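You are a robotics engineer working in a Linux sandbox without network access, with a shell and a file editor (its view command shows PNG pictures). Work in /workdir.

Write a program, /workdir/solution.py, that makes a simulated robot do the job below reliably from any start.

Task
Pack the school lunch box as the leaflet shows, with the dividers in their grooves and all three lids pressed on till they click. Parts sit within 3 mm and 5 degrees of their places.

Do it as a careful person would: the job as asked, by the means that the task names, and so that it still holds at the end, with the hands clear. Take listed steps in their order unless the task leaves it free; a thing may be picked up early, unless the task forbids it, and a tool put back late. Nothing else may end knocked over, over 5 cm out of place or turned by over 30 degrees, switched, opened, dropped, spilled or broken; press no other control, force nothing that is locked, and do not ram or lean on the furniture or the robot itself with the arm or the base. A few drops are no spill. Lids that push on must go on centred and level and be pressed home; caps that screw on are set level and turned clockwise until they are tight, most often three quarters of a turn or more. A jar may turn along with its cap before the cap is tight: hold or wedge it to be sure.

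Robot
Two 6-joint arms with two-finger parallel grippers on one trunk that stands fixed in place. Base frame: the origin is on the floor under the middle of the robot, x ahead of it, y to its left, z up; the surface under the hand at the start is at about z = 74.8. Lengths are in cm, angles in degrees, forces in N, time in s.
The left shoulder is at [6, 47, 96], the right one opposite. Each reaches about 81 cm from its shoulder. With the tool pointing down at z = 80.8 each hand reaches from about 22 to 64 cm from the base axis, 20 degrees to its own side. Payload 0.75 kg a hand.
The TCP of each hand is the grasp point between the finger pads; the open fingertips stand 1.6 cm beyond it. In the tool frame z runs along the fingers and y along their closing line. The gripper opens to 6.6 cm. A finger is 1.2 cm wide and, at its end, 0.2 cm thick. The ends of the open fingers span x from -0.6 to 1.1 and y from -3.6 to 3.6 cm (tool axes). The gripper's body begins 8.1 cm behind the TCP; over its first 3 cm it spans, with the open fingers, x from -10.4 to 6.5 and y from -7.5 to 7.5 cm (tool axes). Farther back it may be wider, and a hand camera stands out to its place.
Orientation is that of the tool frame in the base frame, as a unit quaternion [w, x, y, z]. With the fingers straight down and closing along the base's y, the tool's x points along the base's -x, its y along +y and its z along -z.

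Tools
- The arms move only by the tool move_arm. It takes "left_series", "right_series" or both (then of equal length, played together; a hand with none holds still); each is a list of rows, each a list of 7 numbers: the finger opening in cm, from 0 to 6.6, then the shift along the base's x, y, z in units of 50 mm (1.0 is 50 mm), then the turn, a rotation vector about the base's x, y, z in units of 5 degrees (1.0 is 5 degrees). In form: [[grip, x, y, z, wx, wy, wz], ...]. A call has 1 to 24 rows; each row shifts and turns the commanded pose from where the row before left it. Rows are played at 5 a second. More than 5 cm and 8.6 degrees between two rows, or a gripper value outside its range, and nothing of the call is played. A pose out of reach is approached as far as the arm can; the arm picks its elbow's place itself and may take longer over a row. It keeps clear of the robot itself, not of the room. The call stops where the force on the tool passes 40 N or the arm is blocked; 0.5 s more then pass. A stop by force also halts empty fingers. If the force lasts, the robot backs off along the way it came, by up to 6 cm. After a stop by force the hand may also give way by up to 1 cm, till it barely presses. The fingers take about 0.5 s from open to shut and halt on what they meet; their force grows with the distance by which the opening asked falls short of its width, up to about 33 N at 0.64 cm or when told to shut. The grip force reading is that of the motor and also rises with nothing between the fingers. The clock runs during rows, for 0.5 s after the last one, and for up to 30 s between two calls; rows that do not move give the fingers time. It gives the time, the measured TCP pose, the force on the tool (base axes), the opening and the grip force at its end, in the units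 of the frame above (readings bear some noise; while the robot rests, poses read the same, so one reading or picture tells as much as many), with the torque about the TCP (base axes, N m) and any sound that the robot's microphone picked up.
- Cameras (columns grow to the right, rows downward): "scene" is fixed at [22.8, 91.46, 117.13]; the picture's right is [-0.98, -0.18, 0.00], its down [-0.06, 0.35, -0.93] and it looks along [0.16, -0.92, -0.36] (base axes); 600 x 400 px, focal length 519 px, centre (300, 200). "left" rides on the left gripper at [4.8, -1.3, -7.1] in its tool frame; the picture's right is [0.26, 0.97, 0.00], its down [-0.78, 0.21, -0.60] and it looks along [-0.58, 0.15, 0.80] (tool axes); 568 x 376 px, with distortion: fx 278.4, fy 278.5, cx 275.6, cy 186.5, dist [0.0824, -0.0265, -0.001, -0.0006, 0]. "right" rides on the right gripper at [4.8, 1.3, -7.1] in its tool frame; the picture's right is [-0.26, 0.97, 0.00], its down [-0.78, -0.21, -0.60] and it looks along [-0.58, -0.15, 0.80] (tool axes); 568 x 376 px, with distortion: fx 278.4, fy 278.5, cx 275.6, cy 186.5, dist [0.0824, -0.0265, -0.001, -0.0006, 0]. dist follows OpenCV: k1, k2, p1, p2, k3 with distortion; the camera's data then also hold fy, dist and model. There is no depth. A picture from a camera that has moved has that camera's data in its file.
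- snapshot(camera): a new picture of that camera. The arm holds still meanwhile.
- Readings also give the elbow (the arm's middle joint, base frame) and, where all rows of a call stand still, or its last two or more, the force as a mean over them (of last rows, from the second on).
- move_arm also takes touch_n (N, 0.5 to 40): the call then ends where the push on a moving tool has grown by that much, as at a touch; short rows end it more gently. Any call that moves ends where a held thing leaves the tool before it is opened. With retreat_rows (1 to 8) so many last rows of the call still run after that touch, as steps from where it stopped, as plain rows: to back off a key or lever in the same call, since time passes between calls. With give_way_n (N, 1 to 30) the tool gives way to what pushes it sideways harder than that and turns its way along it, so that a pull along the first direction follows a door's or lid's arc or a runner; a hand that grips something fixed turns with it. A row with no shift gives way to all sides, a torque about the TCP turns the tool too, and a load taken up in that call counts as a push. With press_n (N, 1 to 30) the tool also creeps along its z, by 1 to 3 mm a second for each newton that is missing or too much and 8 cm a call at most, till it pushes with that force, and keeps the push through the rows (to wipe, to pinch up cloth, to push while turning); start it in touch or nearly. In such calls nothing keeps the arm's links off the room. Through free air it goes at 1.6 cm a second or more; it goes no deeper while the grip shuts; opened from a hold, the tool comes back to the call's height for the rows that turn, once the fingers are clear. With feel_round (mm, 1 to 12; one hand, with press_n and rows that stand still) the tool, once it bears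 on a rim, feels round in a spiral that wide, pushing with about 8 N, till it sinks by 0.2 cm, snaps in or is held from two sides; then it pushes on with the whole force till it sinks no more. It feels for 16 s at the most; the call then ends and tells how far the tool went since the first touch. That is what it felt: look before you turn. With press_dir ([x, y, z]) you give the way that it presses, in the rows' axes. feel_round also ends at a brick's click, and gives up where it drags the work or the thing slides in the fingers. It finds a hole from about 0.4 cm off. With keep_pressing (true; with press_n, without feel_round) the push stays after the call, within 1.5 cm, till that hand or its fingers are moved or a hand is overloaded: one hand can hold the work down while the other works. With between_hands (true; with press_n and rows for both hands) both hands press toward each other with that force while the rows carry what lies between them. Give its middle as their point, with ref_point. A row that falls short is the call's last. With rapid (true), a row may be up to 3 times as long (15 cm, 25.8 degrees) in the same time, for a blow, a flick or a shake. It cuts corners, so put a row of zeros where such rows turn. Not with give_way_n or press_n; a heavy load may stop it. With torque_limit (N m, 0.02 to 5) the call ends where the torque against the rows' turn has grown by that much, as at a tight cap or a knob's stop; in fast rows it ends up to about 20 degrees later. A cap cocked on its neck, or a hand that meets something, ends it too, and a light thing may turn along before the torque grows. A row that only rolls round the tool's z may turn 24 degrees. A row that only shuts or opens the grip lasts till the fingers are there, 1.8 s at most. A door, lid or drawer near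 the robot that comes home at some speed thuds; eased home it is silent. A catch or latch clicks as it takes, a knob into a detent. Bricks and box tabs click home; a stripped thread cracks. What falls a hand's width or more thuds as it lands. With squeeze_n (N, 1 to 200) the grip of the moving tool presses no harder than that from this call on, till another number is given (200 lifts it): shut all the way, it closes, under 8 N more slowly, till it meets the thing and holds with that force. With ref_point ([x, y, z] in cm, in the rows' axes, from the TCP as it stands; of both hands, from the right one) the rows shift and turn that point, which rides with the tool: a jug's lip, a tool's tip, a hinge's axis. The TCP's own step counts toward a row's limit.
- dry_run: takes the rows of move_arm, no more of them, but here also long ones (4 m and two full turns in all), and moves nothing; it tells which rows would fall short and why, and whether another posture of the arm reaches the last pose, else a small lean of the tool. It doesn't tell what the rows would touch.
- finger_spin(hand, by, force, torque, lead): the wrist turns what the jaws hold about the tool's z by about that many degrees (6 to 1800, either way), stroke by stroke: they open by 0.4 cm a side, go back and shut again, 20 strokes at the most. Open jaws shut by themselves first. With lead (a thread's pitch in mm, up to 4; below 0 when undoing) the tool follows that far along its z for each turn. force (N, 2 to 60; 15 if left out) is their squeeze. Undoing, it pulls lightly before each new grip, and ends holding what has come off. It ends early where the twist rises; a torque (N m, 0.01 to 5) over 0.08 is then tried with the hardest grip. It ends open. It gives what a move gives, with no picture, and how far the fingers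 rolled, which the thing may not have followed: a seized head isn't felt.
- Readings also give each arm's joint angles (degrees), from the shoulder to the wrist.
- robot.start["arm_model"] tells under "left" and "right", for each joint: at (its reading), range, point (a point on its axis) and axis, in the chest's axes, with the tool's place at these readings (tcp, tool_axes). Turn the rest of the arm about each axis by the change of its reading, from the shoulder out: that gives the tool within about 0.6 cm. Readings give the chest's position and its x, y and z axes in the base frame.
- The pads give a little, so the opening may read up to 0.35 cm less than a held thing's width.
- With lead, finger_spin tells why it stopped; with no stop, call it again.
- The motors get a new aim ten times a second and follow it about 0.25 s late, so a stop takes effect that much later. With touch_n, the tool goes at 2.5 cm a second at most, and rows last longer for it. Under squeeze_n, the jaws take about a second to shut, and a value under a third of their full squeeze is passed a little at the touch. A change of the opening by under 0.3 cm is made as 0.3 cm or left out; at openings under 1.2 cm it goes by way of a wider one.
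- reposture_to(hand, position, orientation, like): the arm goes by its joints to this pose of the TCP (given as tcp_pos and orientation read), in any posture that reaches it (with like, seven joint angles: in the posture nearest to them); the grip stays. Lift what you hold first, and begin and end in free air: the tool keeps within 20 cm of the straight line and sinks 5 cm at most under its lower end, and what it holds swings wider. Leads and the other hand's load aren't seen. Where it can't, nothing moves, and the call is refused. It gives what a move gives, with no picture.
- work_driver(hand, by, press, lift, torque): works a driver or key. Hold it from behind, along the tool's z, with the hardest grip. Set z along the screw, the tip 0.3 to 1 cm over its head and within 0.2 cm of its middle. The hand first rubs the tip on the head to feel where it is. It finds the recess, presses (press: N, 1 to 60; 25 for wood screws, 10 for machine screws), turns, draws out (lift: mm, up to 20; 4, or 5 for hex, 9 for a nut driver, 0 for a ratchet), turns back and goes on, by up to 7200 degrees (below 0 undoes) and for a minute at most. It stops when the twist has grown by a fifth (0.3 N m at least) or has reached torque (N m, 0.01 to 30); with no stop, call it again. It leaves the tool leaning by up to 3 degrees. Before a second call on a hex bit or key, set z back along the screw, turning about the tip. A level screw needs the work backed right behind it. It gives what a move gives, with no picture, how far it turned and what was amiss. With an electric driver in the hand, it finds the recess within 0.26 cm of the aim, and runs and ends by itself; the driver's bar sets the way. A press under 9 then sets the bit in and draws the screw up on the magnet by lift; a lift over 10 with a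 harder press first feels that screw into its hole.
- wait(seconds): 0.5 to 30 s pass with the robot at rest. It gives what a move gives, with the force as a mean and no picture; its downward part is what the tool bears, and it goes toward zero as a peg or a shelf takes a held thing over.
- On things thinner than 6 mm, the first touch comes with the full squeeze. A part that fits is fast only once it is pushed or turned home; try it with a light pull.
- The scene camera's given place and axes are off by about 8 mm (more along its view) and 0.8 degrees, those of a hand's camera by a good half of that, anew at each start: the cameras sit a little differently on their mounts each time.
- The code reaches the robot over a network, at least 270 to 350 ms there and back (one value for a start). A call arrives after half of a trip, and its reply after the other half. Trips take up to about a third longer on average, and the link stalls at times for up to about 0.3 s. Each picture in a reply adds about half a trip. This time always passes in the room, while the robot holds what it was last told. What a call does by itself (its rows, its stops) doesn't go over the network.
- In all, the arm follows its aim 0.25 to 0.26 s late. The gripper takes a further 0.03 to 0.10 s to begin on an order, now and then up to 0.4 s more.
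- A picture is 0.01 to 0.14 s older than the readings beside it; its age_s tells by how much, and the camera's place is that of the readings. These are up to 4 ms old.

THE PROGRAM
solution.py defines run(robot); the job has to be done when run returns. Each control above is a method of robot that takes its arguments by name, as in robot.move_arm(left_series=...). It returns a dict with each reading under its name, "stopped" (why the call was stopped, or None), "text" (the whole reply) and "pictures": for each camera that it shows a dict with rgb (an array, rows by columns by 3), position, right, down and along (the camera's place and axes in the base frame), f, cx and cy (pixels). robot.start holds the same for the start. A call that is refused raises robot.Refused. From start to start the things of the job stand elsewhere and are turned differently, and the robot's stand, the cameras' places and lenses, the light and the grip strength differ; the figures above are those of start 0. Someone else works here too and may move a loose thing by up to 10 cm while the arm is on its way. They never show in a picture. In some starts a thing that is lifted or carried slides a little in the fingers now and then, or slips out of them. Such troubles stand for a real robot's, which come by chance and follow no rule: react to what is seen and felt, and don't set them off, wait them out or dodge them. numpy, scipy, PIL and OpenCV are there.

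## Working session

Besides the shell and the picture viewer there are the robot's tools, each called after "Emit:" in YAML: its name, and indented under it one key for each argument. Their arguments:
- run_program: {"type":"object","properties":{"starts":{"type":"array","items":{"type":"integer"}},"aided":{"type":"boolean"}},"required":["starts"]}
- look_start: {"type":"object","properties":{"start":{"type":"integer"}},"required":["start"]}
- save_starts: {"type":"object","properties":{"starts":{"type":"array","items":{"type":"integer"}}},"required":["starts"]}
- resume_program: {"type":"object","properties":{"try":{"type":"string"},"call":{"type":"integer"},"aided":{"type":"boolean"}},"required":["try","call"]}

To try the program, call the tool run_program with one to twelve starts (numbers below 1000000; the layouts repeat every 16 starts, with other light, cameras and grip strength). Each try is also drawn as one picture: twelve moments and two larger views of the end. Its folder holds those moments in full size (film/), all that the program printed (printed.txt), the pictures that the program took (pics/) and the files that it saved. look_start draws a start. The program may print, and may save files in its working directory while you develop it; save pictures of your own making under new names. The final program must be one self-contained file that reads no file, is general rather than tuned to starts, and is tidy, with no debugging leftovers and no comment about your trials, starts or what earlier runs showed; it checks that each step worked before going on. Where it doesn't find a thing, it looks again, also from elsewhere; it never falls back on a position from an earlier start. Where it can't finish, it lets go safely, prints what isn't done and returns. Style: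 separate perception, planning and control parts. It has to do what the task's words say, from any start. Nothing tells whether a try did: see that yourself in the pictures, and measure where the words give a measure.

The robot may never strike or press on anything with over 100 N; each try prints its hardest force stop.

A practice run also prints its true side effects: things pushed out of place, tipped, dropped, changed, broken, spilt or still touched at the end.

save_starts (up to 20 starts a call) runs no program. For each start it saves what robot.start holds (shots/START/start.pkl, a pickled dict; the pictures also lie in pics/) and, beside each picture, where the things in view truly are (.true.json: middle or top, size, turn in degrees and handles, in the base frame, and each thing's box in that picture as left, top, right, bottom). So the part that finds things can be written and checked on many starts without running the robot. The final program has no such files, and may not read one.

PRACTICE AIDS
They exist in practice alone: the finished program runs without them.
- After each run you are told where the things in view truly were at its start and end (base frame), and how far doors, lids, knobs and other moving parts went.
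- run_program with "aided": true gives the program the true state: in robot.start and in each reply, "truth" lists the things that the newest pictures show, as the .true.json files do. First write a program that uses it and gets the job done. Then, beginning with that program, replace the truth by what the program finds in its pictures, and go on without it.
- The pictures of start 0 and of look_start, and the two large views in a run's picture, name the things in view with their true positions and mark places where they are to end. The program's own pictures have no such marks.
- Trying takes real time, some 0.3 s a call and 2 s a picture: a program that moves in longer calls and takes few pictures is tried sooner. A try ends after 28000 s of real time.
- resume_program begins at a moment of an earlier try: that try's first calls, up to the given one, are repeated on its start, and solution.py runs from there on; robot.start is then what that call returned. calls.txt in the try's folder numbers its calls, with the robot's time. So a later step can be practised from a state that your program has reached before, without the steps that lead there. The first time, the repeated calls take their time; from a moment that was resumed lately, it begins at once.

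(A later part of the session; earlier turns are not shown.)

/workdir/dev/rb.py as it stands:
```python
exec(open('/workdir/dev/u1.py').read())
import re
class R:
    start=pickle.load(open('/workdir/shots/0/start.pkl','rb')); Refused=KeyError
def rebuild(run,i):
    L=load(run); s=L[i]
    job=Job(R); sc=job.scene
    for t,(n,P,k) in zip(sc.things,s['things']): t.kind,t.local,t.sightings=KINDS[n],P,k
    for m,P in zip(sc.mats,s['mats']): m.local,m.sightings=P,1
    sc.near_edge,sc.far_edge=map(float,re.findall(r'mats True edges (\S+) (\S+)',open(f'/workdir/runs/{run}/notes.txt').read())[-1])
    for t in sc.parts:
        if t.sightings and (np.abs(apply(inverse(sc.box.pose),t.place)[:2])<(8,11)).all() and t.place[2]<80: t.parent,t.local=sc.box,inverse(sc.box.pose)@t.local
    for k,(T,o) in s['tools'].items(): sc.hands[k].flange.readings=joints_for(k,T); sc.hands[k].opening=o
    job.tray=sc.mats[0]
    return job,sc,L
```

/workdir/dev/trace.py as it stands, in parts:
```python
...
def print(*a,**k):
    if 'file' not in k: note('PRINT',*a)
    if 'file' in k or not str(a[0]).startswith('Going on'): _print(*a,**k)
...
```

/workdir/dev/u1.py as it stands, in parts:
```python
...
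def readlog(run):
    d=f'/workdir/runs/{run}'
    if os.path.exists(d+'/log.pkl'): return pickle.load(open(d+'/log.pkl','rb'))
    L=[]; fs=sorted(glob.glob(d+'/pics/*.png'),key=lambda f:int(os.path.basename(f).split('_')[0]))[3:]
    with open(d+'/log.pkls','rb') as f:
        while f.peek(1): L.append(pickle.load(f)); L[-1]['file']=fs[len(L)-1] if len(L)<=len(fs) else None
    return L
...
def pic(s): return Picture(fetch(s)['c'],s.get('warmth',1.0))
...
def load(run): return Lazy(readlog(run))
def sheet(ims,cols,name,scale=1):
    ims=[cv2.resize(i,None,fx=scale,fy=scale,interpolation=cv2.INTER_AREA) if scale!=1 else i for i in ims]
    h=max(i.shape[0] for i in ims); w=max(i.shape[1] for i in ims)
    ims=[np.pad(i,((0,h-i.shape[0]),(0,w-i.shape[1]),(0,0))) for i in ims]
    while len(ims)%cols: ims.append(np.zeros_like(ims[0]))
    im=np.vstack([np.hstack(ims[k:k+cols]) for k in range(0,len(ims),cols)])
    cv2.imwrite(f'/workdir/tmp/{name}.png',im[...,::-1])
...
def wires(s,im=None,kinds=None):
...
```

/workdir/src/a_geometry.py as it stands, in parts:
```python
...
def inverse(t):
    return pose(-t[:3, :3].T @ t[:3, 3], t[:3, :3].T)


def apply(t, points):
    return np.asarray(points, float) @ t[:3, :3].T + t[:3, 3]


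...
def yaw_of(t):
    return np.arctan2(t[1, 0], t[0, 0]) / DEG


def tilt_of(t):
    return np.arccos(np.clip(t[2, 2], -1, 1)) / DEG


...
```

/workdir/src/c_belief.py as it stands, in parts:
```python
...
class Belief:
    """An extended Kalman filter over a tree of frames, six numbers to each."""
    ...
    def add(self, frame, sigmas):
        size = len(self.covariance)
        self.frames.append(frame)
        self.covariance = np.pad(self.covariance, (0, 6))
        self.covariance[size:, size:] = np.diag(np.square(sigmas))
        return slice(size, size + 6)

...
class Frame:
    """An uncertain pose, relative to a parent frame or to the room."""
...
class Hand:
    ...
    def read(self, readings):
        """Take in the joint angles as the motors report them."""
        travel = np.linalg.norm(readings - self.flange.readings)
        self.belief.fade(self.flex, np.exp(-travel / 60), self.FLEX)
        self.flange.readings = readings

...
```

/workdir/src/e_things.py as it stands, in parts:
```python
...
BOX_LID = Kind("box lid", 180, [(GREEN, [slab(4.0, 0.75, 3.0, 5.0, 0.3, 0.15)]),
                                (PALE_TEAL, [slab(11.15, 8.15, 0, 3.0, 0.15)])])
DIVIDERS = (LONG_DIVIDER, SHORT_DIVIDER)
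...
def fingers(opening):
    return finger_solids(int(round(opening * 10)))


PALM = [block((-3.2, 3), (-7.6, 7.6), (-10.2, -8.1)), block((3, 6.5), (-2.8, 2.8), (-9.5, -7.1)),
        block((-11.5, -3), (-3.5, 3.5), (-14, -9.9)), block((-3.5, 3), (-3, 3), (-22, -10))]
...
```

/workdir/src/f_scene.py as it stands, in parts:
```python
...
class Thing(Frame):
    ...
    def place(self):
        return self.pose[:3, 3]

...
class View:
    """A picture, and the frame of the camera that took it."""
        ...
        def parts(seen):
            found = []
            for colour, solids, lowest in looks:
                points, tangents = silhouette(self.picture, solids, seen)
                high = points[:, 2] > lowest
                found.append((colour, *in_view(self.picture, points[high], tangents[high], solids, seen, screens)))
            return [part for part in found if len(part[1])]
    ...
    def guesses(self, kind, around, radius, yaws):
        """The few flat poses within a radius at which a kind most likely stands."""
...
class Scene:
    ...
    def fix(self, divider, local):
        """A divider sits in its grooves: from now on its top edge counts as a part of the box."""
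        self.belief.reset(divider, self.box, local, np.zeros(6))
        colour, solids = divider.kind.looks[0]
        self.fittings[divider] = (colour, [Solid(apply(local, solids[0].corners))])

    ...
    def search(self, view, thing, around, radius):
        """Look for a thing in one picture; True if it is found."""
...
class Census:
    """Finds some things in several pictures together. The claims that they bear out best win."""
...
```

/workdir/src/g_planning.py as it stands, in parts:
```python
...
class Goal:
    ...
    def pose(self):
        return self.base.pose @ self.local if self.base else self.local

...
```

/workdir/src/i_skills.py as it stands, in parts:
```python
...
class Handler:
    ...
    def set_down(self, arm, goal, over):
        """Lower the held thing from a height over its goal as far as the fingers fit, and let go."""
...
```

```bash
cd /workdir && sed -n 700,843p runs/021_start140/notes.txt | grep -v "muffin\|satsuma\|sandwich\|pot" | sed 's/  */ /g' | cut -c1-160 | head -30; cat > dev/y3.py <<'E'
exec(open('/workdir/dev/rb.py').read())
run='021_start140'; job,sc,L=rebuild(run,565); lid=sc.parts[-1]; lid.sightings=0; lid.parent=None
for t in sc.parts:
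    if t.kind in DIVIDERS and t.parent and t.local[2,3]<.5: sc.fix(t,t.local)
c=Census(sc,[lid])
for i in range(566,572):
    s=L[i]; p=pic(s); cam=Frame(Belief(),None,s['cam'],np.array([.2,.2,.2,.4,.4,.4])); v=View(sc,p,cam)
    v.grippers=[(inverse(T)@s['cam'],fingers(o)+PALM*(k!=s['side'])) for k,(T,o) in s['tools'].items()]
    g=v.guesses(BOX_LID,sc.box.place,35,np.arange(0,180,60/BOX_LID.radius))
    print(i,s['things'][0][1][:3,3].round(2),[(x[:3,3].round(1),round(yaw_of(x))) for x in g])
    print('  ',c.add(v,sc.box.place),[(cl.pose[:3,3].round(1),np.round(cl.marks,2)) for cl in c.claims])
E
python3 dev/y3.py
```

```text
1360 4285 #575 r lunch box None 38/73 v0.65 
1363 4304 #578 l lunch box None 21/91 v0.39 
1364 4309 #579 r lunch box None 52/100 v0.73 
1365 4315 #580 l lunch box False 21/67 v0.57 
1366 4320 #581 r lunch box None 74/145 v0.92 
1368 4335 #583 l lunch box None 83/174 v0.55 
1370 4348 #585 l lunch box False 31/92 v0.82 
1371 4354 #586 r lunch box None 45/93 v0.59 
1374 4370 #589 l lunch box None 68/137 v0.91 
1375 4378 #590 r lunch box None 43/85 v0.53 
1377 4390 #592 r lunch box None 15/34 v0.34 
1378 4395 found 594 [('box lid', 0)]
1378 4395 look_for [box lid]
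1379 4400 #594 l lunch box False 81/210 v1.18 
1382 4414 #597 r lunch box None 66/123 v0.95 
1383 4420 #598 l lunch box False 9/73 v0.52 
1384 4424 #599 r lunch box False 35/78 v0.69 
1385 4430 #600 l lunch box False 41/146 v0.86 
1390 4456 #605 r lunch box None 25/47 v0.36 
1391 4460 #606 l lunch box None 75/160 v0.71 
1394 4477 #609 r lunch box False 34/101 v0.85 
1395 4484 #610 l lunch box False 18/74 v0.69 
1397 4495 #612 l lunch box False 8/89 v0.64 
1398 4500 #613 l lunch box False 4/77 v0.70 
1400 4512 #615 l lunch box None 0/116 v0.20 
1401 4518 #616 l lunch box None 1/47 v0.43 
1405 4538 #620 r lunch box None 16/41 v0.42 
1407 4546 found 622 [('box lid', 0)]
1407 4546 look_for [box lid]
1408 4550 #622 l lunch box False 57/207 v1.22 
566 [51.08 12.94 74.84] [(array([52.8, 12.3, 76.7]), 92), (array([50.5, 16.9, 79.4]), 92), (array([50.5,  8.9, 79.4]), 87), (array([53.9, 11.2, 76.7]), 39), (array([53.9, 15.8, 76.7]), 175)]
   False [(array([51.4, 13. , 77.6]), array([0.63])), (array([51.1, 13.1, 77.6]), array([0.6]))]
567 [51.07 12.9  74.84] [(array([51.6, 12.3, 76.7]), 92), (array([50.5, 16.9, 79.4]), 100), (array([53.9, 11.2, 76.7]), 31), (array([50.5, 14.6, 76.7]), 9)]
   False [(array([51.4, 13. , 77.6]), array([0.63, 0.58])), (array([51.1, 13. , 77.9]), array([0.6, 0.6]))]
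568 [51.04 12.9  74.84] [(array([51.6, 12.3, 76.7]), 83), (array([50.5, 16.9, 79.4]), 92), (array([53.9, 12.3, 76.7]), 31), (array([49.3, 14.6, 76.7]), 4), (array([49.3, 10. , 76.7]), 157)]
   False [(array([51.2, 13. , 78.1]), array([0.63, 0.58, 0.73])), (array([51.1, 13. , 78.2]), array([0.6, 0.6, 0.8]))]
569 [51.02 12.91 74.84] [(array([53.9, 12.3, 76.7]), 92), (array([50.5,  8.9, 79.4]), 92), (array([50.5, 16.9, 79.4]), 87), (array([55. , 10. , 76.7]), 4), (array([50.5, 10. , 76.7]), 175)]
   False [(array([51.2, 12.9, 78.3]), array([0.63, 0.58, 0.73, 0.9 ])), (array([51.1, 13. , 78.3]), array([0.6, 0.6, 0.8, 0.9])), (array([53.4, 12.4, 76.8]), array([0.84, 0.43, 0.26, 0.59])), (array([52.3, 12.8, 76.7]), array([0.63, 0.32, 0.29, 0.63]))]
570 [51.03 12.91 74.84] [(array([51.6, 12.3, 76.7]), 87), (array([50.5, 16.9, 79.4]), 92), (array([47. , 16.9, 79.4]), 175), (array([53.9, 12.3, 76.7]), 35), (array([53.9, 12.3, 76.7]), 140)]
   True [(array([51.3, 12.9, 78.3]), array([0.63, 0.58, 0.73, 0.9 , 0.75])), (array([51.2, 12.9, 78.4]), array([0.6 , 0.6 , 0.8 , 0.9 , 0.77])), (array([53.4, 12.4, 76.8]), array([0.84, 0.43, 0.26, 0.59, 0.56])), (array([52.3, 12.8, 76.7]), array([0.63, 0.32, 0.29, 0.63, 0.55])), (array([52.2, 11.4, 76.9]), array([0.78, 0.48, 0.35, 0.47, 0.61]))]
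571 [51.03 12.9  74.84] [(array([51.6, 12.3, 76.7]), 87), (array([50.5,  7.7, 79.4]), 83), (array([49.3, 11.2, 76.7]), 0), (array([53.9, 13.5, 76.7]), 140), (array([47. ,  6.6, 79.4]), 0)]
   True [(array([51.3, 12.9, 78.3]), array([0.63, 0.58, 0.73, 0.9 , 0.75])), (array([51.2, 12.9, 78.4]), array([0.6 , 0.6 , 0.8 , 0.9 , 0.77])), (array([53.4, 12.4, 76.8]), array([0.84, 0.43, 0.26, 0.59, 0.56, 0.47])), (array([52.3, 12.8, 76.7]), array([0.63, 0.32, 0.29, 0.63, 0.55, 0.52])), (array([52.2, 11.4, 76.9]), array([0.78, 0.48, 0.35, 0.47, 0.61, 0.52])), (array([51.1, 10. , 79.4]), array([0.69, 0.3 , 0.35, 0.5 , 0.63, 0.47])), (array([51.1, 10.4, 79. ]), array([0.73, 0.36, 0.32, 0.62, 0.66, 0.5 ]))]
```

```bash
cd /workdir && cat > dev/y4.py <<'E'
exec(open('/workdir/dev/rb.py').read())
run='021_start131'; L=load(run); i=len(L)-1; job,sc,L=rebuild(run,i)
for t in sc.things: print(t.kind.name,t.sightings,t.place.round(1),round(yaw_of(t.pose)),round(tilt_of(t.pose)),bool(t.parent))
print([m.place for m in sc.mats],sc.near_edge,sc.far_edge)
sheet([wires(L[k]) for k in (144,145,146,147)],2,'a')
E
python3 dev/y4.py; grep -n "take sandwich\|drag\|move_to" runs/021_start131/notes.txt | cut -c1-150
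```

```text
lunch box 126 [38.3 -0.8 74.8] 1 0 False
long divider 20 [38.4 -4.4 75.2] -179 0 True
long divider 16 [38.2  2.8 75.2] 1 0 True
short divider 33 [38.5 -7.9 75.2] 91 0 True
short divider 16 [38.1  6.3 75.2] 91 0 True
freezer block 40 [38.3 -0.8 75.2] 1 0 True
sandwich 8 [ 35.8 -15.4  76. ] 18 0 False
sandwich 38 [42.  -0.7 76.8] 3 0 True
purple pot 18 [ 50.2 -17.   76. ] 30 0 False
yellow pot 11 [ 49.7 -26.5  76. ] 0 0 False
purple pot lid 5 [ 58.2 -36.3  76. ] 0 0 False
yellow pot lid 6 [ 49.7 -36.3  76. ] 1 0 False
muffin 15 [ 37. -29.  76.] 30 0 False
satsuma 18 [ 41.1 -35.9  82.9] 15 0 False
box lid 18 [51.7 33.6 76. ] 88 0 False
[array([46.5, 34. , 74.8]), array([ 48. , -26.5,  74.8])] 28.0 65.5
12:  25   148 move_to purple pot P[ 50. -17.  76.] <right c0.5 at[0.15 0.  ] y0 l15 t60,30>
18:  38   193 drag P[37.   -0.26 74.8 ]
136: 187   705 take sandwich <right c14.9 at[0.45 0.11] y0 l-0 t0,180>
168: 228   844  take sandwich <right c2.1 at[0.03 0.  ] y0 l25 t180,180> 0.15
173: 245   896 take sandwich <right c15.0 at[ 0.45 -0.11] y0 l-0 t0,0>
183: 259   945 move_to muffin P[ 37. -29.  76.] <right c0.0 at[0.45 0.  ] y0 l-0 t45,30>
189: 274   993 move_to satsuma P[ 41. -36.  76.] <right c0.0 at[0.45 0.  ] y0 l-0 t30,15>
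```

```bash
cd /workdir && cat dev/ed.py && cat src/c_belief.py | sed -n 1,110p && for d in runs/021_*; do echo $d $(grep -c "set_down.*goal\[0. *0. *4.47" $d/notes.txt) $(grep -c " cover " $d/notes.txt) $(grep -c " shift " $d/notes.txt) $(grep -c " press " $d/notes.txt); done; grep -h "grip .* 0 -> 5\.[3-9]" runs/021_*/notes.txt | awk '{print $7,$8}' | sort | uniq -c | sort -k1nr | head -20 | tr '\n' ';'
```

```text
def sub(path, old, new, count=1):
    path='/workdir/src/'+[f for f in __import__('os').listdir('/workdir/src') if f.startswith(path)][0]
    s=open(path).read()
    assert s.count(old)>=1, (path, old)
    assert count!=1 or s.count(old)==1, (path, old, s.count(old))
    open(path,'w').write(s.replace(old,new))
def cut(path, start, end, new=''):
    path='/workdir/src/'+[f for f in __import__('os').listdir('/workdir/src') if f.startswith(path)][0]
    s=open(path).read(); assert s.count(start)==1,(start,s.count(start)); a=s.index(start); b=s.index(end,a+1) if end else len(s)
    open(path,'w').write(s[:a]+new+s[b:])


# =============================================================================
# Perception: what is believed about the arms and the things
# =============================================================================
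def carry_step(source, target):
    """The matrix that restates a small step of one pose as a step of another."""
    relative = inverse(target) @ source
    rotation = relative[:3, :3]
    result = np.zeros((6, 6))
    result[:3, :3] = result[3:, 3:] = rotation
    result[:3, 3:] = np.cross(relative[:3, 3], rotation.T).T * DEG
    return result


class Belief:
    """An extended Kalman filter over a tree of frames, six numbers to each."""

    def __init__(self):
        self.frames = []
        self.covariance = np.zeros((0, 0))

    def add(self, frame, sigmas):
        size = len(self.covariance)
        self.frames.append(frame)
        self.covariance = np.pad(self.covariance, (0, 6))
        self.covariance[size:, size:] = np.diag(np.square(sigmas))
        return slice(size, size + 6)

    def doubt(self, frame, sigmas):
        """The frame may have moved by about that much along and about its own axes."""
        self.covariance[frame.slot, frame.slot] += np.diag(np.square(sigmas))

    def reset(self, frame, parent, local, sigmas):
        """Forget all about a frame and begin anew."""
        self.covariance[frame.slot] = self.covariance[:, frame.slot] = 0
        frame.parent, frame.local = parent, local
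        self.doubt(frame, sigmas)

    def fade(self, frame, keep, sigmas):
        """Let a frame's local pose decay toward none at all."""
        frame.local = nudge(keep * step_of(frame.local))
        self.covariance[frame.slot] *= keep
        self.covariance[:, frame.slot] *= keep
        self.doubt(frame, np.sqrt(1 - keep ** 2) * np.asarray(sigmas))

    def attach(self, frame, parent):
        """From now on the frame rides with that parent; None is the room."""
        at = frame.pose
        rows = frame.sensitivity(at) - (parent.sensitivity(at) if parent else 0)
        self.covariance[frame.slot] = rows @ self.covariance
        self.covariance[:, frame.slot] = self.covariance @ rows.T
        frame.parent, frame.local = parent, inverse(parent.pose) @ at if parent else at

    def relative(self, frame, viewer):
        """How the state's errors move a frame as seen from another, or in the room."""
        at = frame.pose
        return frame.sensitivity(at) - (viewer.sensitivity(at) if viewer else 0)

    def spread(self, frame, viewer=None):
        rows = self.relative(frame, viewer)
        return rows @ self.covariance @ rows.T

    def surprise(self, rows, misfit, noise):
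        return misfit @ np.linalg.solve(rows @ self.covariance @ rows.T + noise, misfit)

    def update(self, rows, misfit, noise):
        shared = self.covariance @ rows.T
        gain = np.linalg.solve(rows @ shared + noise, shared.T).T
        step = gain @ misfit
        covariance = self.covariance - gain @ shared.T
        self.covariance = (covariance + covariance.T) / 2 + np.diag((0.03 * step) ** 2)
        for frame in self.frames:
            frame.correct(step[frame.slot])


class Frame:
    """An uncertain pose, relative to a parent frame or to the room."""

    def __init__(self, belief, parent, local, sigmas):
        self.belief, self.parent, self.local = belief, parent, local
        self.slot = belief.add(self, sigmas)

    @property
    def pose(self):
        return self.parent.pose @ self.local if self.parent else self.local

    def sensitivity(self, at):
        """How the state's errors move a pose that rides with this frame."""
        rows = self.parent.sensitivity(at) if self.parent else np.zeros((6, len(self.belief.covariance)))
        rows[:, self.slot] += carry_step(self.pose, at)
        return rows

    def correct(self, step):
        self.local = self.local @ nudge(step)


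class Flange:
    """The frame at an arm's end: its joints' readings are off by unknown angles."""

    def __init__(self, belief, side):
        self.belief, self.side = belief, side
        self.readings, self.offsets = np.zeros(6), np.zeros(6)
        self.slot = belief.add(self, [0.9, 0.7, 0.7, 2.5, 2.0, 4.0])

    @property
    def pose(self):
        return tool_at(self.side, self.readings + self.offsets)

    def sensitivity(self, at):
runs/021_start129 2 1 1 5
runs/021_start130 2 1 8 3
runs/021_start131 0 0 1 0
runs/021_start133 0 0 0 0
runs/021_start134 3 1 5 4
runs/021_start136 2 1 4 3
runs/021_start138 2 1 3 3
runs/021_start139 2 1 5 3
runs/021_start140 2 9 21 2
runs/021_start143 2 1 5 3
      3 5.55 33.0;      2 5.37 10.7;      2 5.42 8.0;      2 5.54 32.9;      2 5.64 8.0;      1 5.31 32.6;      1 5.31 33.0;      1 5.31 33.3;      1 5.31 33.4;      1 5.33 22.2;      1 5.33 32.4;      1 5.33 33.1;      1 5.34 22.0;      1 5.34 23.1;      1 5.34 32.4;      1 5.35 24.9;      1 5.37 8.7;      1 5.38 7.8;      1 5.38 8.5;      1 5.38 9.4;
```

```bash
cd /workdir && for s in 129 134; do grep -n "LETGO.*pot lid\|INSPECT.*pot lid\| press \|push\|REPLY" runs/021_start$s/notes.txt | sed 's/  */ /g' | cut -c1-190; echo; done
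```

```text
228: 368 1257 LETGO purple pot lid fall 0.00 true [4.1 6.9 5.9] foot 5.1 y-58 t3 est [4.08 6.95 5.89] y-59.7 t1.1
229: 374 1273 INSPECT purple pot lid true [3.9 7.2 5.5] foot 4.9 y-55 t0 est [4. 7.14 5.48] y-59.7 t0.3
230: 374 1273 press purple pot lid [10,15,20,26]
232: 381 1290 push 10 [41.95 24.06 82.53]
233: 382 1292 REPLY heard: snap
234: 383 1293 push 15 [41.82 24.19 82.46]
235: 387 1304 INSPECT purple pot lid true [3.9 7.3 5.4] foot 4.8 y-55 t0 est [3.79 7.24 5.35] y-59.6 t1.2
263: 430 1431 LETGO yellow pot lid fall 0.00 true [-3.7 6.9 5.7] foot 4.7 y-74 t8 est [-3.7 7.17 5.61] y-74.5 t0.8
264: 436 1447 INSPECT yellow pot lid true [-3.6 6.9 5.7] foot 4.6 y-75 t10 est [-3.63 7.05 5.46] y-74.5 t0.3
265: 436 1447 press yellow pot lid [10,15,20,26]
267: 443 1464 push 10 [34.37 23.62 82.75]
268: 445 1467 push 15 [34.36 23.7 82.72]
269: 447 1471 push 20 [34.33 23.76 82.76]
270: 449 1475 push 26 [34.29 23.86 82.76]
271: 453 1485 INSPECT yellow pot lid true [-3.7 7.1 5.7] foot 4.6 y-75 t9 est [-3.66 7.2 5.36] y-74.5 t0.9
272: 453 1485 press yellow pot lid [26,33]
274: 460 1502 push 26 [34.31 23.88 82.75]
275: 461 1504 REPLY stopped in row 7 (left hand): the force on the tool passed its limit at 45 N (the readings are from after the stop); the commanded pose is now the measured one
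276: 462 1505 push 33 [34.44 24.01 82.92]
279: 467 1517 INSPECT yellow pot lid true [-3.7 7.4 5.5] foot 4.9 y-75 t0 est [-3.67 7.4 5.39] y-74.5 t1.7
280: 467 1517 press yellow pot lid [42]
282: 473 1532 REPLY heard: snap | stopped in row 7 (left hand): the force on the tool passed its limit at 51 N (the readings are from after the stop); the commanded pose is now the measured 
283: 474 1533 push 42 [34.15 24.23 82.44]
286: 479 1544 INSPECT yellow pot lid true [-3.8 7.5 5.4] foot 4.8 y-75 t0 est [-3.8 7.53 5.28] y-74.5 t1.5
368: 591 1928 press box lid [10,15,20,26]
371: 599 1950 push 10 [38.18 16.44 85.49]
372: 600 1952 REPLY heard: snap
373: 601 1954 push 15 [38.18 16.48 85.4 ]

233: 339 1120 LETGO purple pot lid fall 0.00 true [4.15 7.06 5.6 ] foot 4.9 y3 t1 est [4.06 7.08 5.59] y60.2 t0.5
234: 346 1145 INSPECT purple pot lid true [4.15 7.06 5.5 ] foot 4.9 y3 t0 est [4.12 7.07 5.48] y60.2 t0.1
235: 346 1145 press purple pot lid [10,15,20,26]
238: 356 1171 REPLY heard: snap
239: 356 1171 push 10 [41.72 10.96 82.81]
240: 361 1186 INSPECT purple pot lid true [4.05 7.16 5.5 ] foot 4.9 y3 t0 est [4.05 7.14 5.54] y60.1 t0.1
274: 403 1319 LETGO yellow pot lid fall 0.00 true [-3.35 7.12 5.9 ] foot 5.1 y47 t2 est [-3.58 7.04 5.89] y59.7 t0.9
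275: 410 1344 INSPECT yellow pot lid true [-3.14 7.41 5.5 ] foot 4.9 y47 t0 est [-3.23 7.38 5.55] y59.7 t0.3
290: 427 1395 LETGO yellow pot lid fall 0.00 true [-3.56 6.93 6. ] foot 5.4 y108 t0 est [-3.63 6.9 5.94] y-60.4 t0.4
291: 433 1411 INSPECT yellow pot lid true [-3.56 6.93 5.7 ] foot 4.4 y109 t11 est [-3.65 6.88 5.51] y-60.4 t0.5
292: 433 1411 press yellow pot lid [10,15,20,26]
295: 441 1433 push 10 [33.72 10.63 82.84]
296: 443 1436 push 15 [33.59 10.82 82.81]
297: 445 1440 push 20 [33.53 10.97 82.75]
298: 447 1444 push 26 [33.53 11.21 82.8 ]
299: 452 1459 INSPECT yellow pot lid true [-4.15 7.25 5.5 ] foot 4.9 y107 t0 est [-4.25 7.17 5.49] y-60.3 t1.3
300: 452 1459 press yellow pot lid [26,33]
302: 460 1482 REPLY heard: snap
303: 461 1483 push 26 [32.92 11.13 82.47]
304: 466 1498 INSPECT yellow pot lid true [-4.34 7.46 5.4 ] foot 4.8 y107 t0 est [-4.41 7.38 5.4 ] y-60.2 t1.6
387: 605 1966 press box lid [10,15,20,26]
390: 615 1992 push 10 [37.75 3.64 85.73]
391: 617 1996 push 15 [37.71 3.8 85.72]
392: 618 1998 REPLY heard: snap
393: 619 1999 push 20 [37.55 4.07 85.61]
```

```bash
cd /workdir && sed -n 245,264p runs/021_start129/notes.txt | sed 's/  */ /g' | cut -c1-170; echo; sed -n 262,292p runs/021_start134/notes.txt | sed 's/  */ /g' | cut -c1-170; cat > dev/y5.py <<'E'
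exec(open('/workdir/dev/rb.py').read())
# pot lid against its pot when let go: true and believed offsets in the box's frame
for d in sorted(sum([glob.glob(f'/workdir/runs/{a}*') for a in sys.argv[1:]],[])):
    run=d[14:]; L=readlog(run); ls=open(d+'/notes.txt').read().split('\n')
    for k,l in enumerate(ls):
        m=re.search(r'LETGO (\w+) pot lid',l)
        if not m or ' fall' not in l: continue
        call=int(l.split()[0]); c=m[1]; out=[]
        ss=[s for s in L if s['call']<=call]; 
        for s in ([x for x in ss if x['call']<call][-1],ss[-1]):
            T={n:P for n,P,_ in s['things']}; tr=s['truth']
            if c+' pot' not in T: break
            e=apply(T[c+' pot lid'],Z*.6)-T[c+' pot'][:3,3]-[0,0,5.07]; t=np.array(tr[c+' pot lid'][0]['centre'])-tr[c+' snack pot'][0]['centre']-[0,0,2.57]
            out.append(f"est {e.round(2)} true {t.round(1)} t{tr[c+' pot lid'][0]['tilt']}")
        nx=next(x for x in ls[k:] if 'INSPECT '+c+' pot lid' in x)
        print(run[:3],run[9:],c[0],' | '.join(out),'=>',re.search(r' (t\d+) est',nx)[1],re.search(r'est \[.* (\S+) *\]',nx)[1] if 0 else '')
E
python3 dev/y5.py 021 020 | sed 's/  */ /g'
```

```text
 405 1355 take yellow pot lid <left c2.5 at[-0.08 0. ] y0 l25 t-120,-30>
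 416 1384 grip left 0 -> 5.55 33.1
 417 1386 #199 l yellow pot lid True 111/111 v0.90 true [ -1.6 -23.9 3.9] foot 3.3 y-61 t1 est [ -1.79 -23.9 3.91] y-60.9 t0.9
 417 1386 #199 l satsuma None 24/44 v0.65 
 417 1386 set_down left goal[0. 0. 4.47] 1.3
 421 1401 #200 l yellow pot lid True 97/111 v0.90 true [-3.8 7.3 8.4] foot 7.8 y-74 t0 est [-3.89 7.34 8.34] y-74.4 t0.8
 421 1401 #201 r yellow pot lid True 25/26 v0.65 true [-3.8 7.3 8.4] foot 7.8 y-74 t0 est [-3.87 7.33 8.36] y-74.4 t0.8
 422 1406 #202 l yellow pot lid True 97/112 v0.91 true [-3.6 7.4 6.8] foot 6.1 y-74 t1 est [-3.65 7.74 6.74] y-74.0 t1.5
 422 1406 #203 r yellow pot lid True 22/27 v0.69 true [-3.6 7.3 6.8] foot 6.1 y-74 t1 est [-3.65 7.65 6.75] y-74.1 t1.5
 423 1409 #204 l yellow pot lid True 103/112 v0.91 true [-3.7 7.1 6.7] foot 6.1 y-74 t0 est [-3.77 7.38 6.65] y-74.4 t0.6
 423 1409 #205 r yellow pot lid True 27/29 v0.72 true [-3.7 7. 6.7] foot 6.1 y-74 t0 est [-3.78 7.36 6.65] y-74.4 t0.7
 424 1413 #206 l yellow pot lid True 103/111 v0.90 true [-3.6 7.1 6.8] foot 6.2 y-75 t0 est [-3.67 7.43 6.71] y-74.7 t0.9
 424 1413 #207 r yellow pot lid True 29/30 v0.75 true [-3.6 7.1 6.8] foot 6.2 y-75 t0 est [-3.67 7.41 6.71] y-74.7 t0.9
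 425 1417 #208 l yellow pot lid True 100/111 v0.90 true [-3.7 6.8 6.8] foot 6.2 y-75 t1 est [-3.76 7.2 6.73] y-74.8 t1.0
 425 1417 #209 r yellow pot lid True 28/30 v0.75 true [-3.7 6.9 6.8] foot 6.2 y-75 t1 est [-3.73 7.16 6.72] y-74.8 t1.0
 426 1420 #210 l yellow pot lid True 108/112 v0.91 true [-3.7 6.9 6.8] foot 6.2 y-74 t0 est [-3.72 7.26 6.72] y-74.6 t0.9
 426 1420 #211 r yellow pot lid True 29/30 v0.75 true [-3.7 6.9 6.8] foot 6.2 y-75 t1 est [-3.73 7.24 6.73] y-74.6 t0.9
 426 1420 servo [ 0.07 0.15 -0.03 0.51 -0.22 0.25]
 430 1431 LETGO yellow pot lid fall 0.00 true [-3.7 6.9 5.7] foot 4.7 y-74 t8 est [-3.7 7.17 5.61] y-74.5 t0.8
 436 1447 INSPECT yellow pot lid true [-3.6 6.9 5.7] foot 4.6 y-75 t10 est [-3.63 7.05 5.46] y-74.5 t0.3

 396 1298 #206 l yellow pot lid True 30/36 v0.90 true [-3.46 6.92 6.9 ] foot 6.3 y47 t1 est [-3.61 6.87 6.9 ] y59.9 t0.6
 397 1302 #207 r yellow pot lid True 100/102 v0.88 true [-3.46 7.02 6.9 ] foot 6.2 y47 t1 est [-3.66 6.92 6.88] y60.0 t0.6
 397 1302 #208 l yellow pot lid True 34/36 v0.90 true [-3.46 7.02 6.9 ] foot 6.2 y47 t1 est [-3.64 6.92 6.87] y60.0 t0.6
 398 1305 #209 r yellow pot lid True 99/102 v0.88 true [-3.36 6.92 6.8 ] foot 6.2 y47 t1 est [-3.6 6.81 6.85] y59.9 t0.7
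 398 1305 #210 l yellow pot lid True 30/35 v0.88 true [-3.36 6.92 6.8 ] foot 6.2 y47 t1 est [-3.58 6.81 6.84] y59.9 t0.7
 399 1308 #211 r yellow pot lid True 102/102 v0.88 true [-3.45 7.12 7. ] foot 6.3 y47 t1 est [-3.69 7.03 6.98] y60.0 t0.7
 399 1308 #212 l yellow pot lid True 30/36 v0.90 true [-3.45 7.12 7. ] foot 6.4 y47 t1 est [-3.66 7.03 6.97] y60.0 t0.7
 399 1308 servo [ 0.1 -0.08 0.14 -0.42 -0.28 0.16]
 400 1312 go right err [0.18 0.22 0.5 ] [4.2, 7.9, 0.9]
 401 1315 go right err [0.25 0.2 0.45] [6.7, 13.9, 0.6]
 402 1317 go right err [0.23 0.12 0.38] [0.4, 1.2, -0.9]
 403 1319 go right err [0.21 0.1 0.35] [0.6, -1.3, -1.3]
 403 1319 LETGO yellow pot lid fall 0.00 true [-3.35 7.12 5.9 ] foot 5.1 y47 t2 est [-3.58 7.04 5.89] y59.7 t0.9
 410 1344 INSPECT yellow pot lid true [-3.14 7.41 5.5 ] foot 4.9 y47 t0 est [-3.23 7.38 5.55] y59.7 t0.3
 410 1344 take yellow pot lid <left c0.2 at[0.45 0. ] y0 l-0 t180,-120>
 415 1361 go left err [0.32 0.16 0.12] [0.3, 0.3, -0.8]
 417 1365 grip left 0 -> 5.57 32.7
 418 1368 #218 l yellow pot lid True 86/106 v0.88 true [-3.24 7.52 7.6 ] foot 7.0 y48 t0 est [-3.31 7.53 7.61] y-120.5 t0.3
 418 1368 set_down left goal[0. 0. 4.47] 1.3
 422 1381 #219 l yellow pot lid True 94/106 v0.88 true [-3.56 6.83 8.7 ] foot 8.1 y109 t0 est [-3.61 6.86 8.67] y-59.9 t0.7
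 422 1381 #220 r yellow pot lid True 24/24 v0.60 true [-3.56 6.83 8.7 ] foot 8.1 y109 t0 est [-3.6 6.86 8.67] y-59.9 t0.6
 423 1384 #221 l yellow pot lid True 94/105 v0.88 true [-3.66 7.03 6.9 ] foot 6.3 y108 t0 est [-3.74 7.02 6.86] y-60.5 t0.5
 423 1384 #222 r yellow pot lid True 21/22 v0.55 true [-3.66 7.03 6.9 ] foot 6.3 y108 t0 est [-3.73 7.03 6.84] y-60.5 t0.4
 423 1384 servo [-0. 0.04 0.02 0.29 -0.2 -0.27]
 424 1388 go left err [ 0.3 -0.1 0.38] [-2.3, 3.7, 1.7]
 425 1390 go left err [ 0.31 -0.14 0.37] [5.1, -7.7, 3.0]
 426 1393 go left err [ 0.12 -0.06 0.38] [-0.2, 0.5, 2.0]
 427 1395 go left err [ 0.18 -0.14 0.39] [1.2, -1.9, 0.5]
 427 1395 LETGO yellow pot lid fall 0.00 true [-3.56 6.93 6. ] foot 5.4 y108 t0 est [-3.63 6.9 5.94] y-60.4 t0.4
 433 1411 INSPECT yellow pot lid true [-3.56 6.93 5.7 ] foot 4.4 y109 t11 est [-3.65 6.88 5.51] y-60.4 t0.5
 433 1411 press yellow pot lid [10,15,20,26]
020 101 p est [0.09 0.02 1.51] true [0.1 0. 1.4] t0 | est [0.05 0.06 0.58] true [0.1 0. 0.5] t1 => t0 
020 101 y est [ 0.08 -0.09 1.39] true [0.2 0. 1.4] t1 | est [ 0. -0.05 0.29] true [ 0. -0.1 0.3] t1 => t0 
020 104 p est [ 0.12 -0.08 1.41] true [0.1 0. 1.3] t0 | est [ 0.11 -0.1 0.19] true [0. 0. 0.1] t1 => t0 
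020 104 y est [ 0.05 -0.23 1.31] true [ 0.1 -0.1 1.3] t1 | est [ 0.02 -0.19 0.04] true [ 0.1 -0.1 0. ] t1 => t0 
020 106 p est [-0.04 -0.2 1.12] true [ 0. -0.2 0.9] t2 | est [ 0.08 -0.09 0.19] true [ 0. -0.1 0. ] t1 => t0 
020 106 y est [ 0.13 -0.99 1.35] true [ 0. -0.9 1.3] t1 | est [0.08 0.06 0.45] true [ 0. -0.7 0.4] t2 => t11 
020 106 y est [-0.03 -0.14 1.22] true [-0.1 -0.1 1.3] t1 | est [-0.03 0.05 0.04] true [ 0. -0.1 0.1] t1 => t0 
020 107 p est [-0.01 0.06 1.34] true [0.1 0. 1.2] t0 | est [0.09 0.03 0.19] true [0. 0. 0.1] t0 => t0 
020 107 y est [-0.07 0.06 1.31] true [0.1 0.2 1.4] t1 | est [0.01 0.05 0.31] true [0.1 0. 0.3] t1 => t0 
020 108 p est [0.03 0.08 1.26] true [0.1 0. 1.2] t1 | est [ 0.04 -0.06 0.14] true [-0.1 0. 0.1] t2 => t0 
020 108 y est [-0. -0.11 1.37] true [ 0. -0.1 1.5] t1 | est [ 0.09 -0.06 0.19] true [0. 0.1 0.3] t0 => t0 
020 111 p est [-0.02 -0.01 1.49] true [0. 0.1 1.4] t1 | est [ 0.08 -0.06 0.31] true [0. 0. 0.2] t1 => t0 
020 111 y est [-0.06 -0.12 1.39] true [0. 0. 1.5] t1 | est [ 0.11 -0.05 0.27] true [0.1 0. 0.3] t1 => t0 
020 115 p est [-0.01 0. 1.49] true [0. 0.1 1.4] t0 | est [-0.05 -0.06 0.34] true [0. 0. 0.2] t2 => t0 
020 115 y est [-0.09 -0.1 1.37] true [-0.1 0. 1.4] t1 | est [-0.03 -0.1 0.05] true [0. 0. 0.] t1 => t0 
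020 120 p est [0.09 0.01 1.47] true [0.2 0.1 1.3] t0 | est [ 0.02 -0.12 0.16] true [0. 0. 0.] t0 => t0 
020 120 y est [-0.05 -0.05 1.16] true [0.1 0. 1.1] t1 | est [ 0.08 -0.18 0.06] true [0. 0. 0.] t0 => t0 
020 97 p est [ 0.14 -0.04 1.37] true [ 0.2 -0.1 1.3] t0 | est [-0.04 -0.01 0.14] true [0. 0. 0.1] t2 => t0 
020 97 y est [-0.13 0.48 1.43] true [-0.1 -0.1 1.4] t0 | est [-0.11 -0.03 0.06] true [0. 0. 0.] t0 => t0 
020 99 p est [0.09 0.08 1.36] true [0.2 0.1 1.3] t1 | est [0.05 0.1 0.42] true [0.1 0.2 0.3] t4 => t0 
020 99 y est [ 0.15 -0.03 1.07] true [ 0. -0.1 1. ] t1 | est [ 0.2 -0.03 0.12] true [0. 0. 0.] t1 => t0 
021 129 p est [-0.02 0.05 1.3 ] true [ 0.1 -0.1 1.3] t0 | est [ 0.23 -0.15 0.42] true [ 0.4 -0.2 0.4] t3 => t0 
021 129 y est [ 0.16 -0.03 1.28] true [ 0.1 -0.4 1.3] t1 | est [ 0.18 -0.1 0.15] true [ 0.1 -0.5 0.2] t8 => t10 
021 130 p est [-0.03 0.04 1.34] true [0.1 0. 1.3] t0 | est [0.06 0.02 0.4 ] true [0.2 0. 0.4] t3 => t0 
021 130 y est [-0.06 -0.04 1.47] true [0. 0. 1.5] t0 | est [ 0.01 -0.01 0.2 ] true [ 0. -0.1 0.3] t1 => t0 
021 134 p est [ 0.12 -0.05 1.57] true [0.1 0. 1.5] t1 | est [ 0.19 -0.11 0.14] true [0. 0. 0.1] t1 => t0 
021 134 y est [ 0.12 -0.01 1.45] true [0.2 0.1 1.5] t1 | est [0.21 0. 0.37] true [0.2 0.2 0.4] t2 => t0 
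021 134 y est [ 0.05 -0.02 1.31] true [-0.3 -0.5 1.4] t0 | est [ 0.15 -0.14 0.41] true [-0.2 -0.5 0.5] t0 => t11 
021 136 p est [0.07 0.03 1.3 ] true [0.1 0.1 1.2] t0 | est [0.05 0.08 0.26] true [0. 0. 0.2] t4 => t0 
021 136 y est [ 0.08 -0.18 1.31] true [ 0.2 -0.1 1.3] t0 | est [0.09 0.05 0.09] true [0. 0. 0.1] t1 => t0 
021 138 p est [ 0.04 -0.1 1.37] true [ 0.1 -0.1 1.3] t1 | est [ 0.04 -0.08 0.39] true [0.1 0. 0.3] t0 => t0 
021 138 y est [ 0.13 -0.09 1.31] true [ 0.3 -0.1 1.3] t0 | est [0.2 0.09 0.45] true [0.4 0.1 0.4] t2 => t0 
021 139 p est [ 0.11 -0.04 1.33] true [ 0.2 -0.1 1.3] t0 | est [0.02 0.02 0.09] true [-0.1 0.1 0. ] t0 => t0 
021 139 y est [ 0.05 -0.06 1.44] true [0.1 0. 1.4] t0 | est [-0.03 -0.08 0.24] true [ 0. -0.1 0.3] t1 => t0 
021 140 p est [-0.03 -0.06 1.37] true [ 0.2 -0.1 1.2] t0 | est [ 0.05 -0.11 0.3 ] true [ 0. -0.1 0.2] t5 => t0 
021 140 y est [-0.01 0.03 1.33] true [0. 0.1 1.3] t0 | est [ 0.02 -0.09 0.02] true [-0.1 0.1 0. ] t2 => t0 
021 143 p est [-0.11 -0.02 1.4 ] true [0. 0. 1.3] t0 | est [0.11 0.13 0.43] true [0.2 0.3 0.3] t5 => t6 
021 143 y est [ 0. -0.04 1.34] true [0.1 0. 1.3] t1 | est [ 0.04 -0.11 0.31] true [ 0. -0.1 0.3] t1 => t0 
```

```bash
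cd /workdir && python3 dev/x7.py 021_129:199 021_129:200 021_129:201 021_129:202 021_129:203 021_129:204 021_129:205 021_129:212
```

```text
021_129:199 0/0 v0.00 [-0. -0.  0.] 0/0 v0.00 [-0. -0.  0.] actual [ 0. -0.  0.] err before [0.6 0.2]
021_129:200 148/199 v0.59 [-0.  -0.  -0.2] 153/193 v0.59 [-0.2 -0.3 -1.6] actual [-0.  0. -0.] err before [0.6 0.2]
021_129:201 187/197 v0.74 [0.1 0.1 0.3] 186/197 v0.74 [0.1 0.1 0.4] actual [0. 0. 0.] err before [0.6 0.2]
021_129:202 116/168 v0.48 [-0.   0.1 -0.1] 149/183 v0.54 [-0.  -0.3 -0.1] actual [-0.  -0.3 -0.2] err before [0.6 0.2]
021_129:203 179/192 v0.72 [0.  0.3 0.4] 181/193 v0.72 [0.1 0.3 0.6] actual [0.  0.2 0.2] err before [ 0.6 -0. ]
021_129:204 150/193 v0.56 [ 0.  -0.1  0.1] 171/209 v0.62 [ 0.  -0.3  0.1] actual [ 0. -0.  0.] err before [0.6 0.1]
021_129:205 183/192 v0.72 [0.  0.1 0.2] 184/193 v0.72 [0.  0.1 0.3] actual [0. 0. 0.] err before [0.6 0.1]
021_129:212 143/192 v0.54 [ 0.  -0.1 -0. ] 145/192 v0.54 [ 0.  -0.1 -0. ] actual [0. 0. 0.] err before [0.6 0.1]
```

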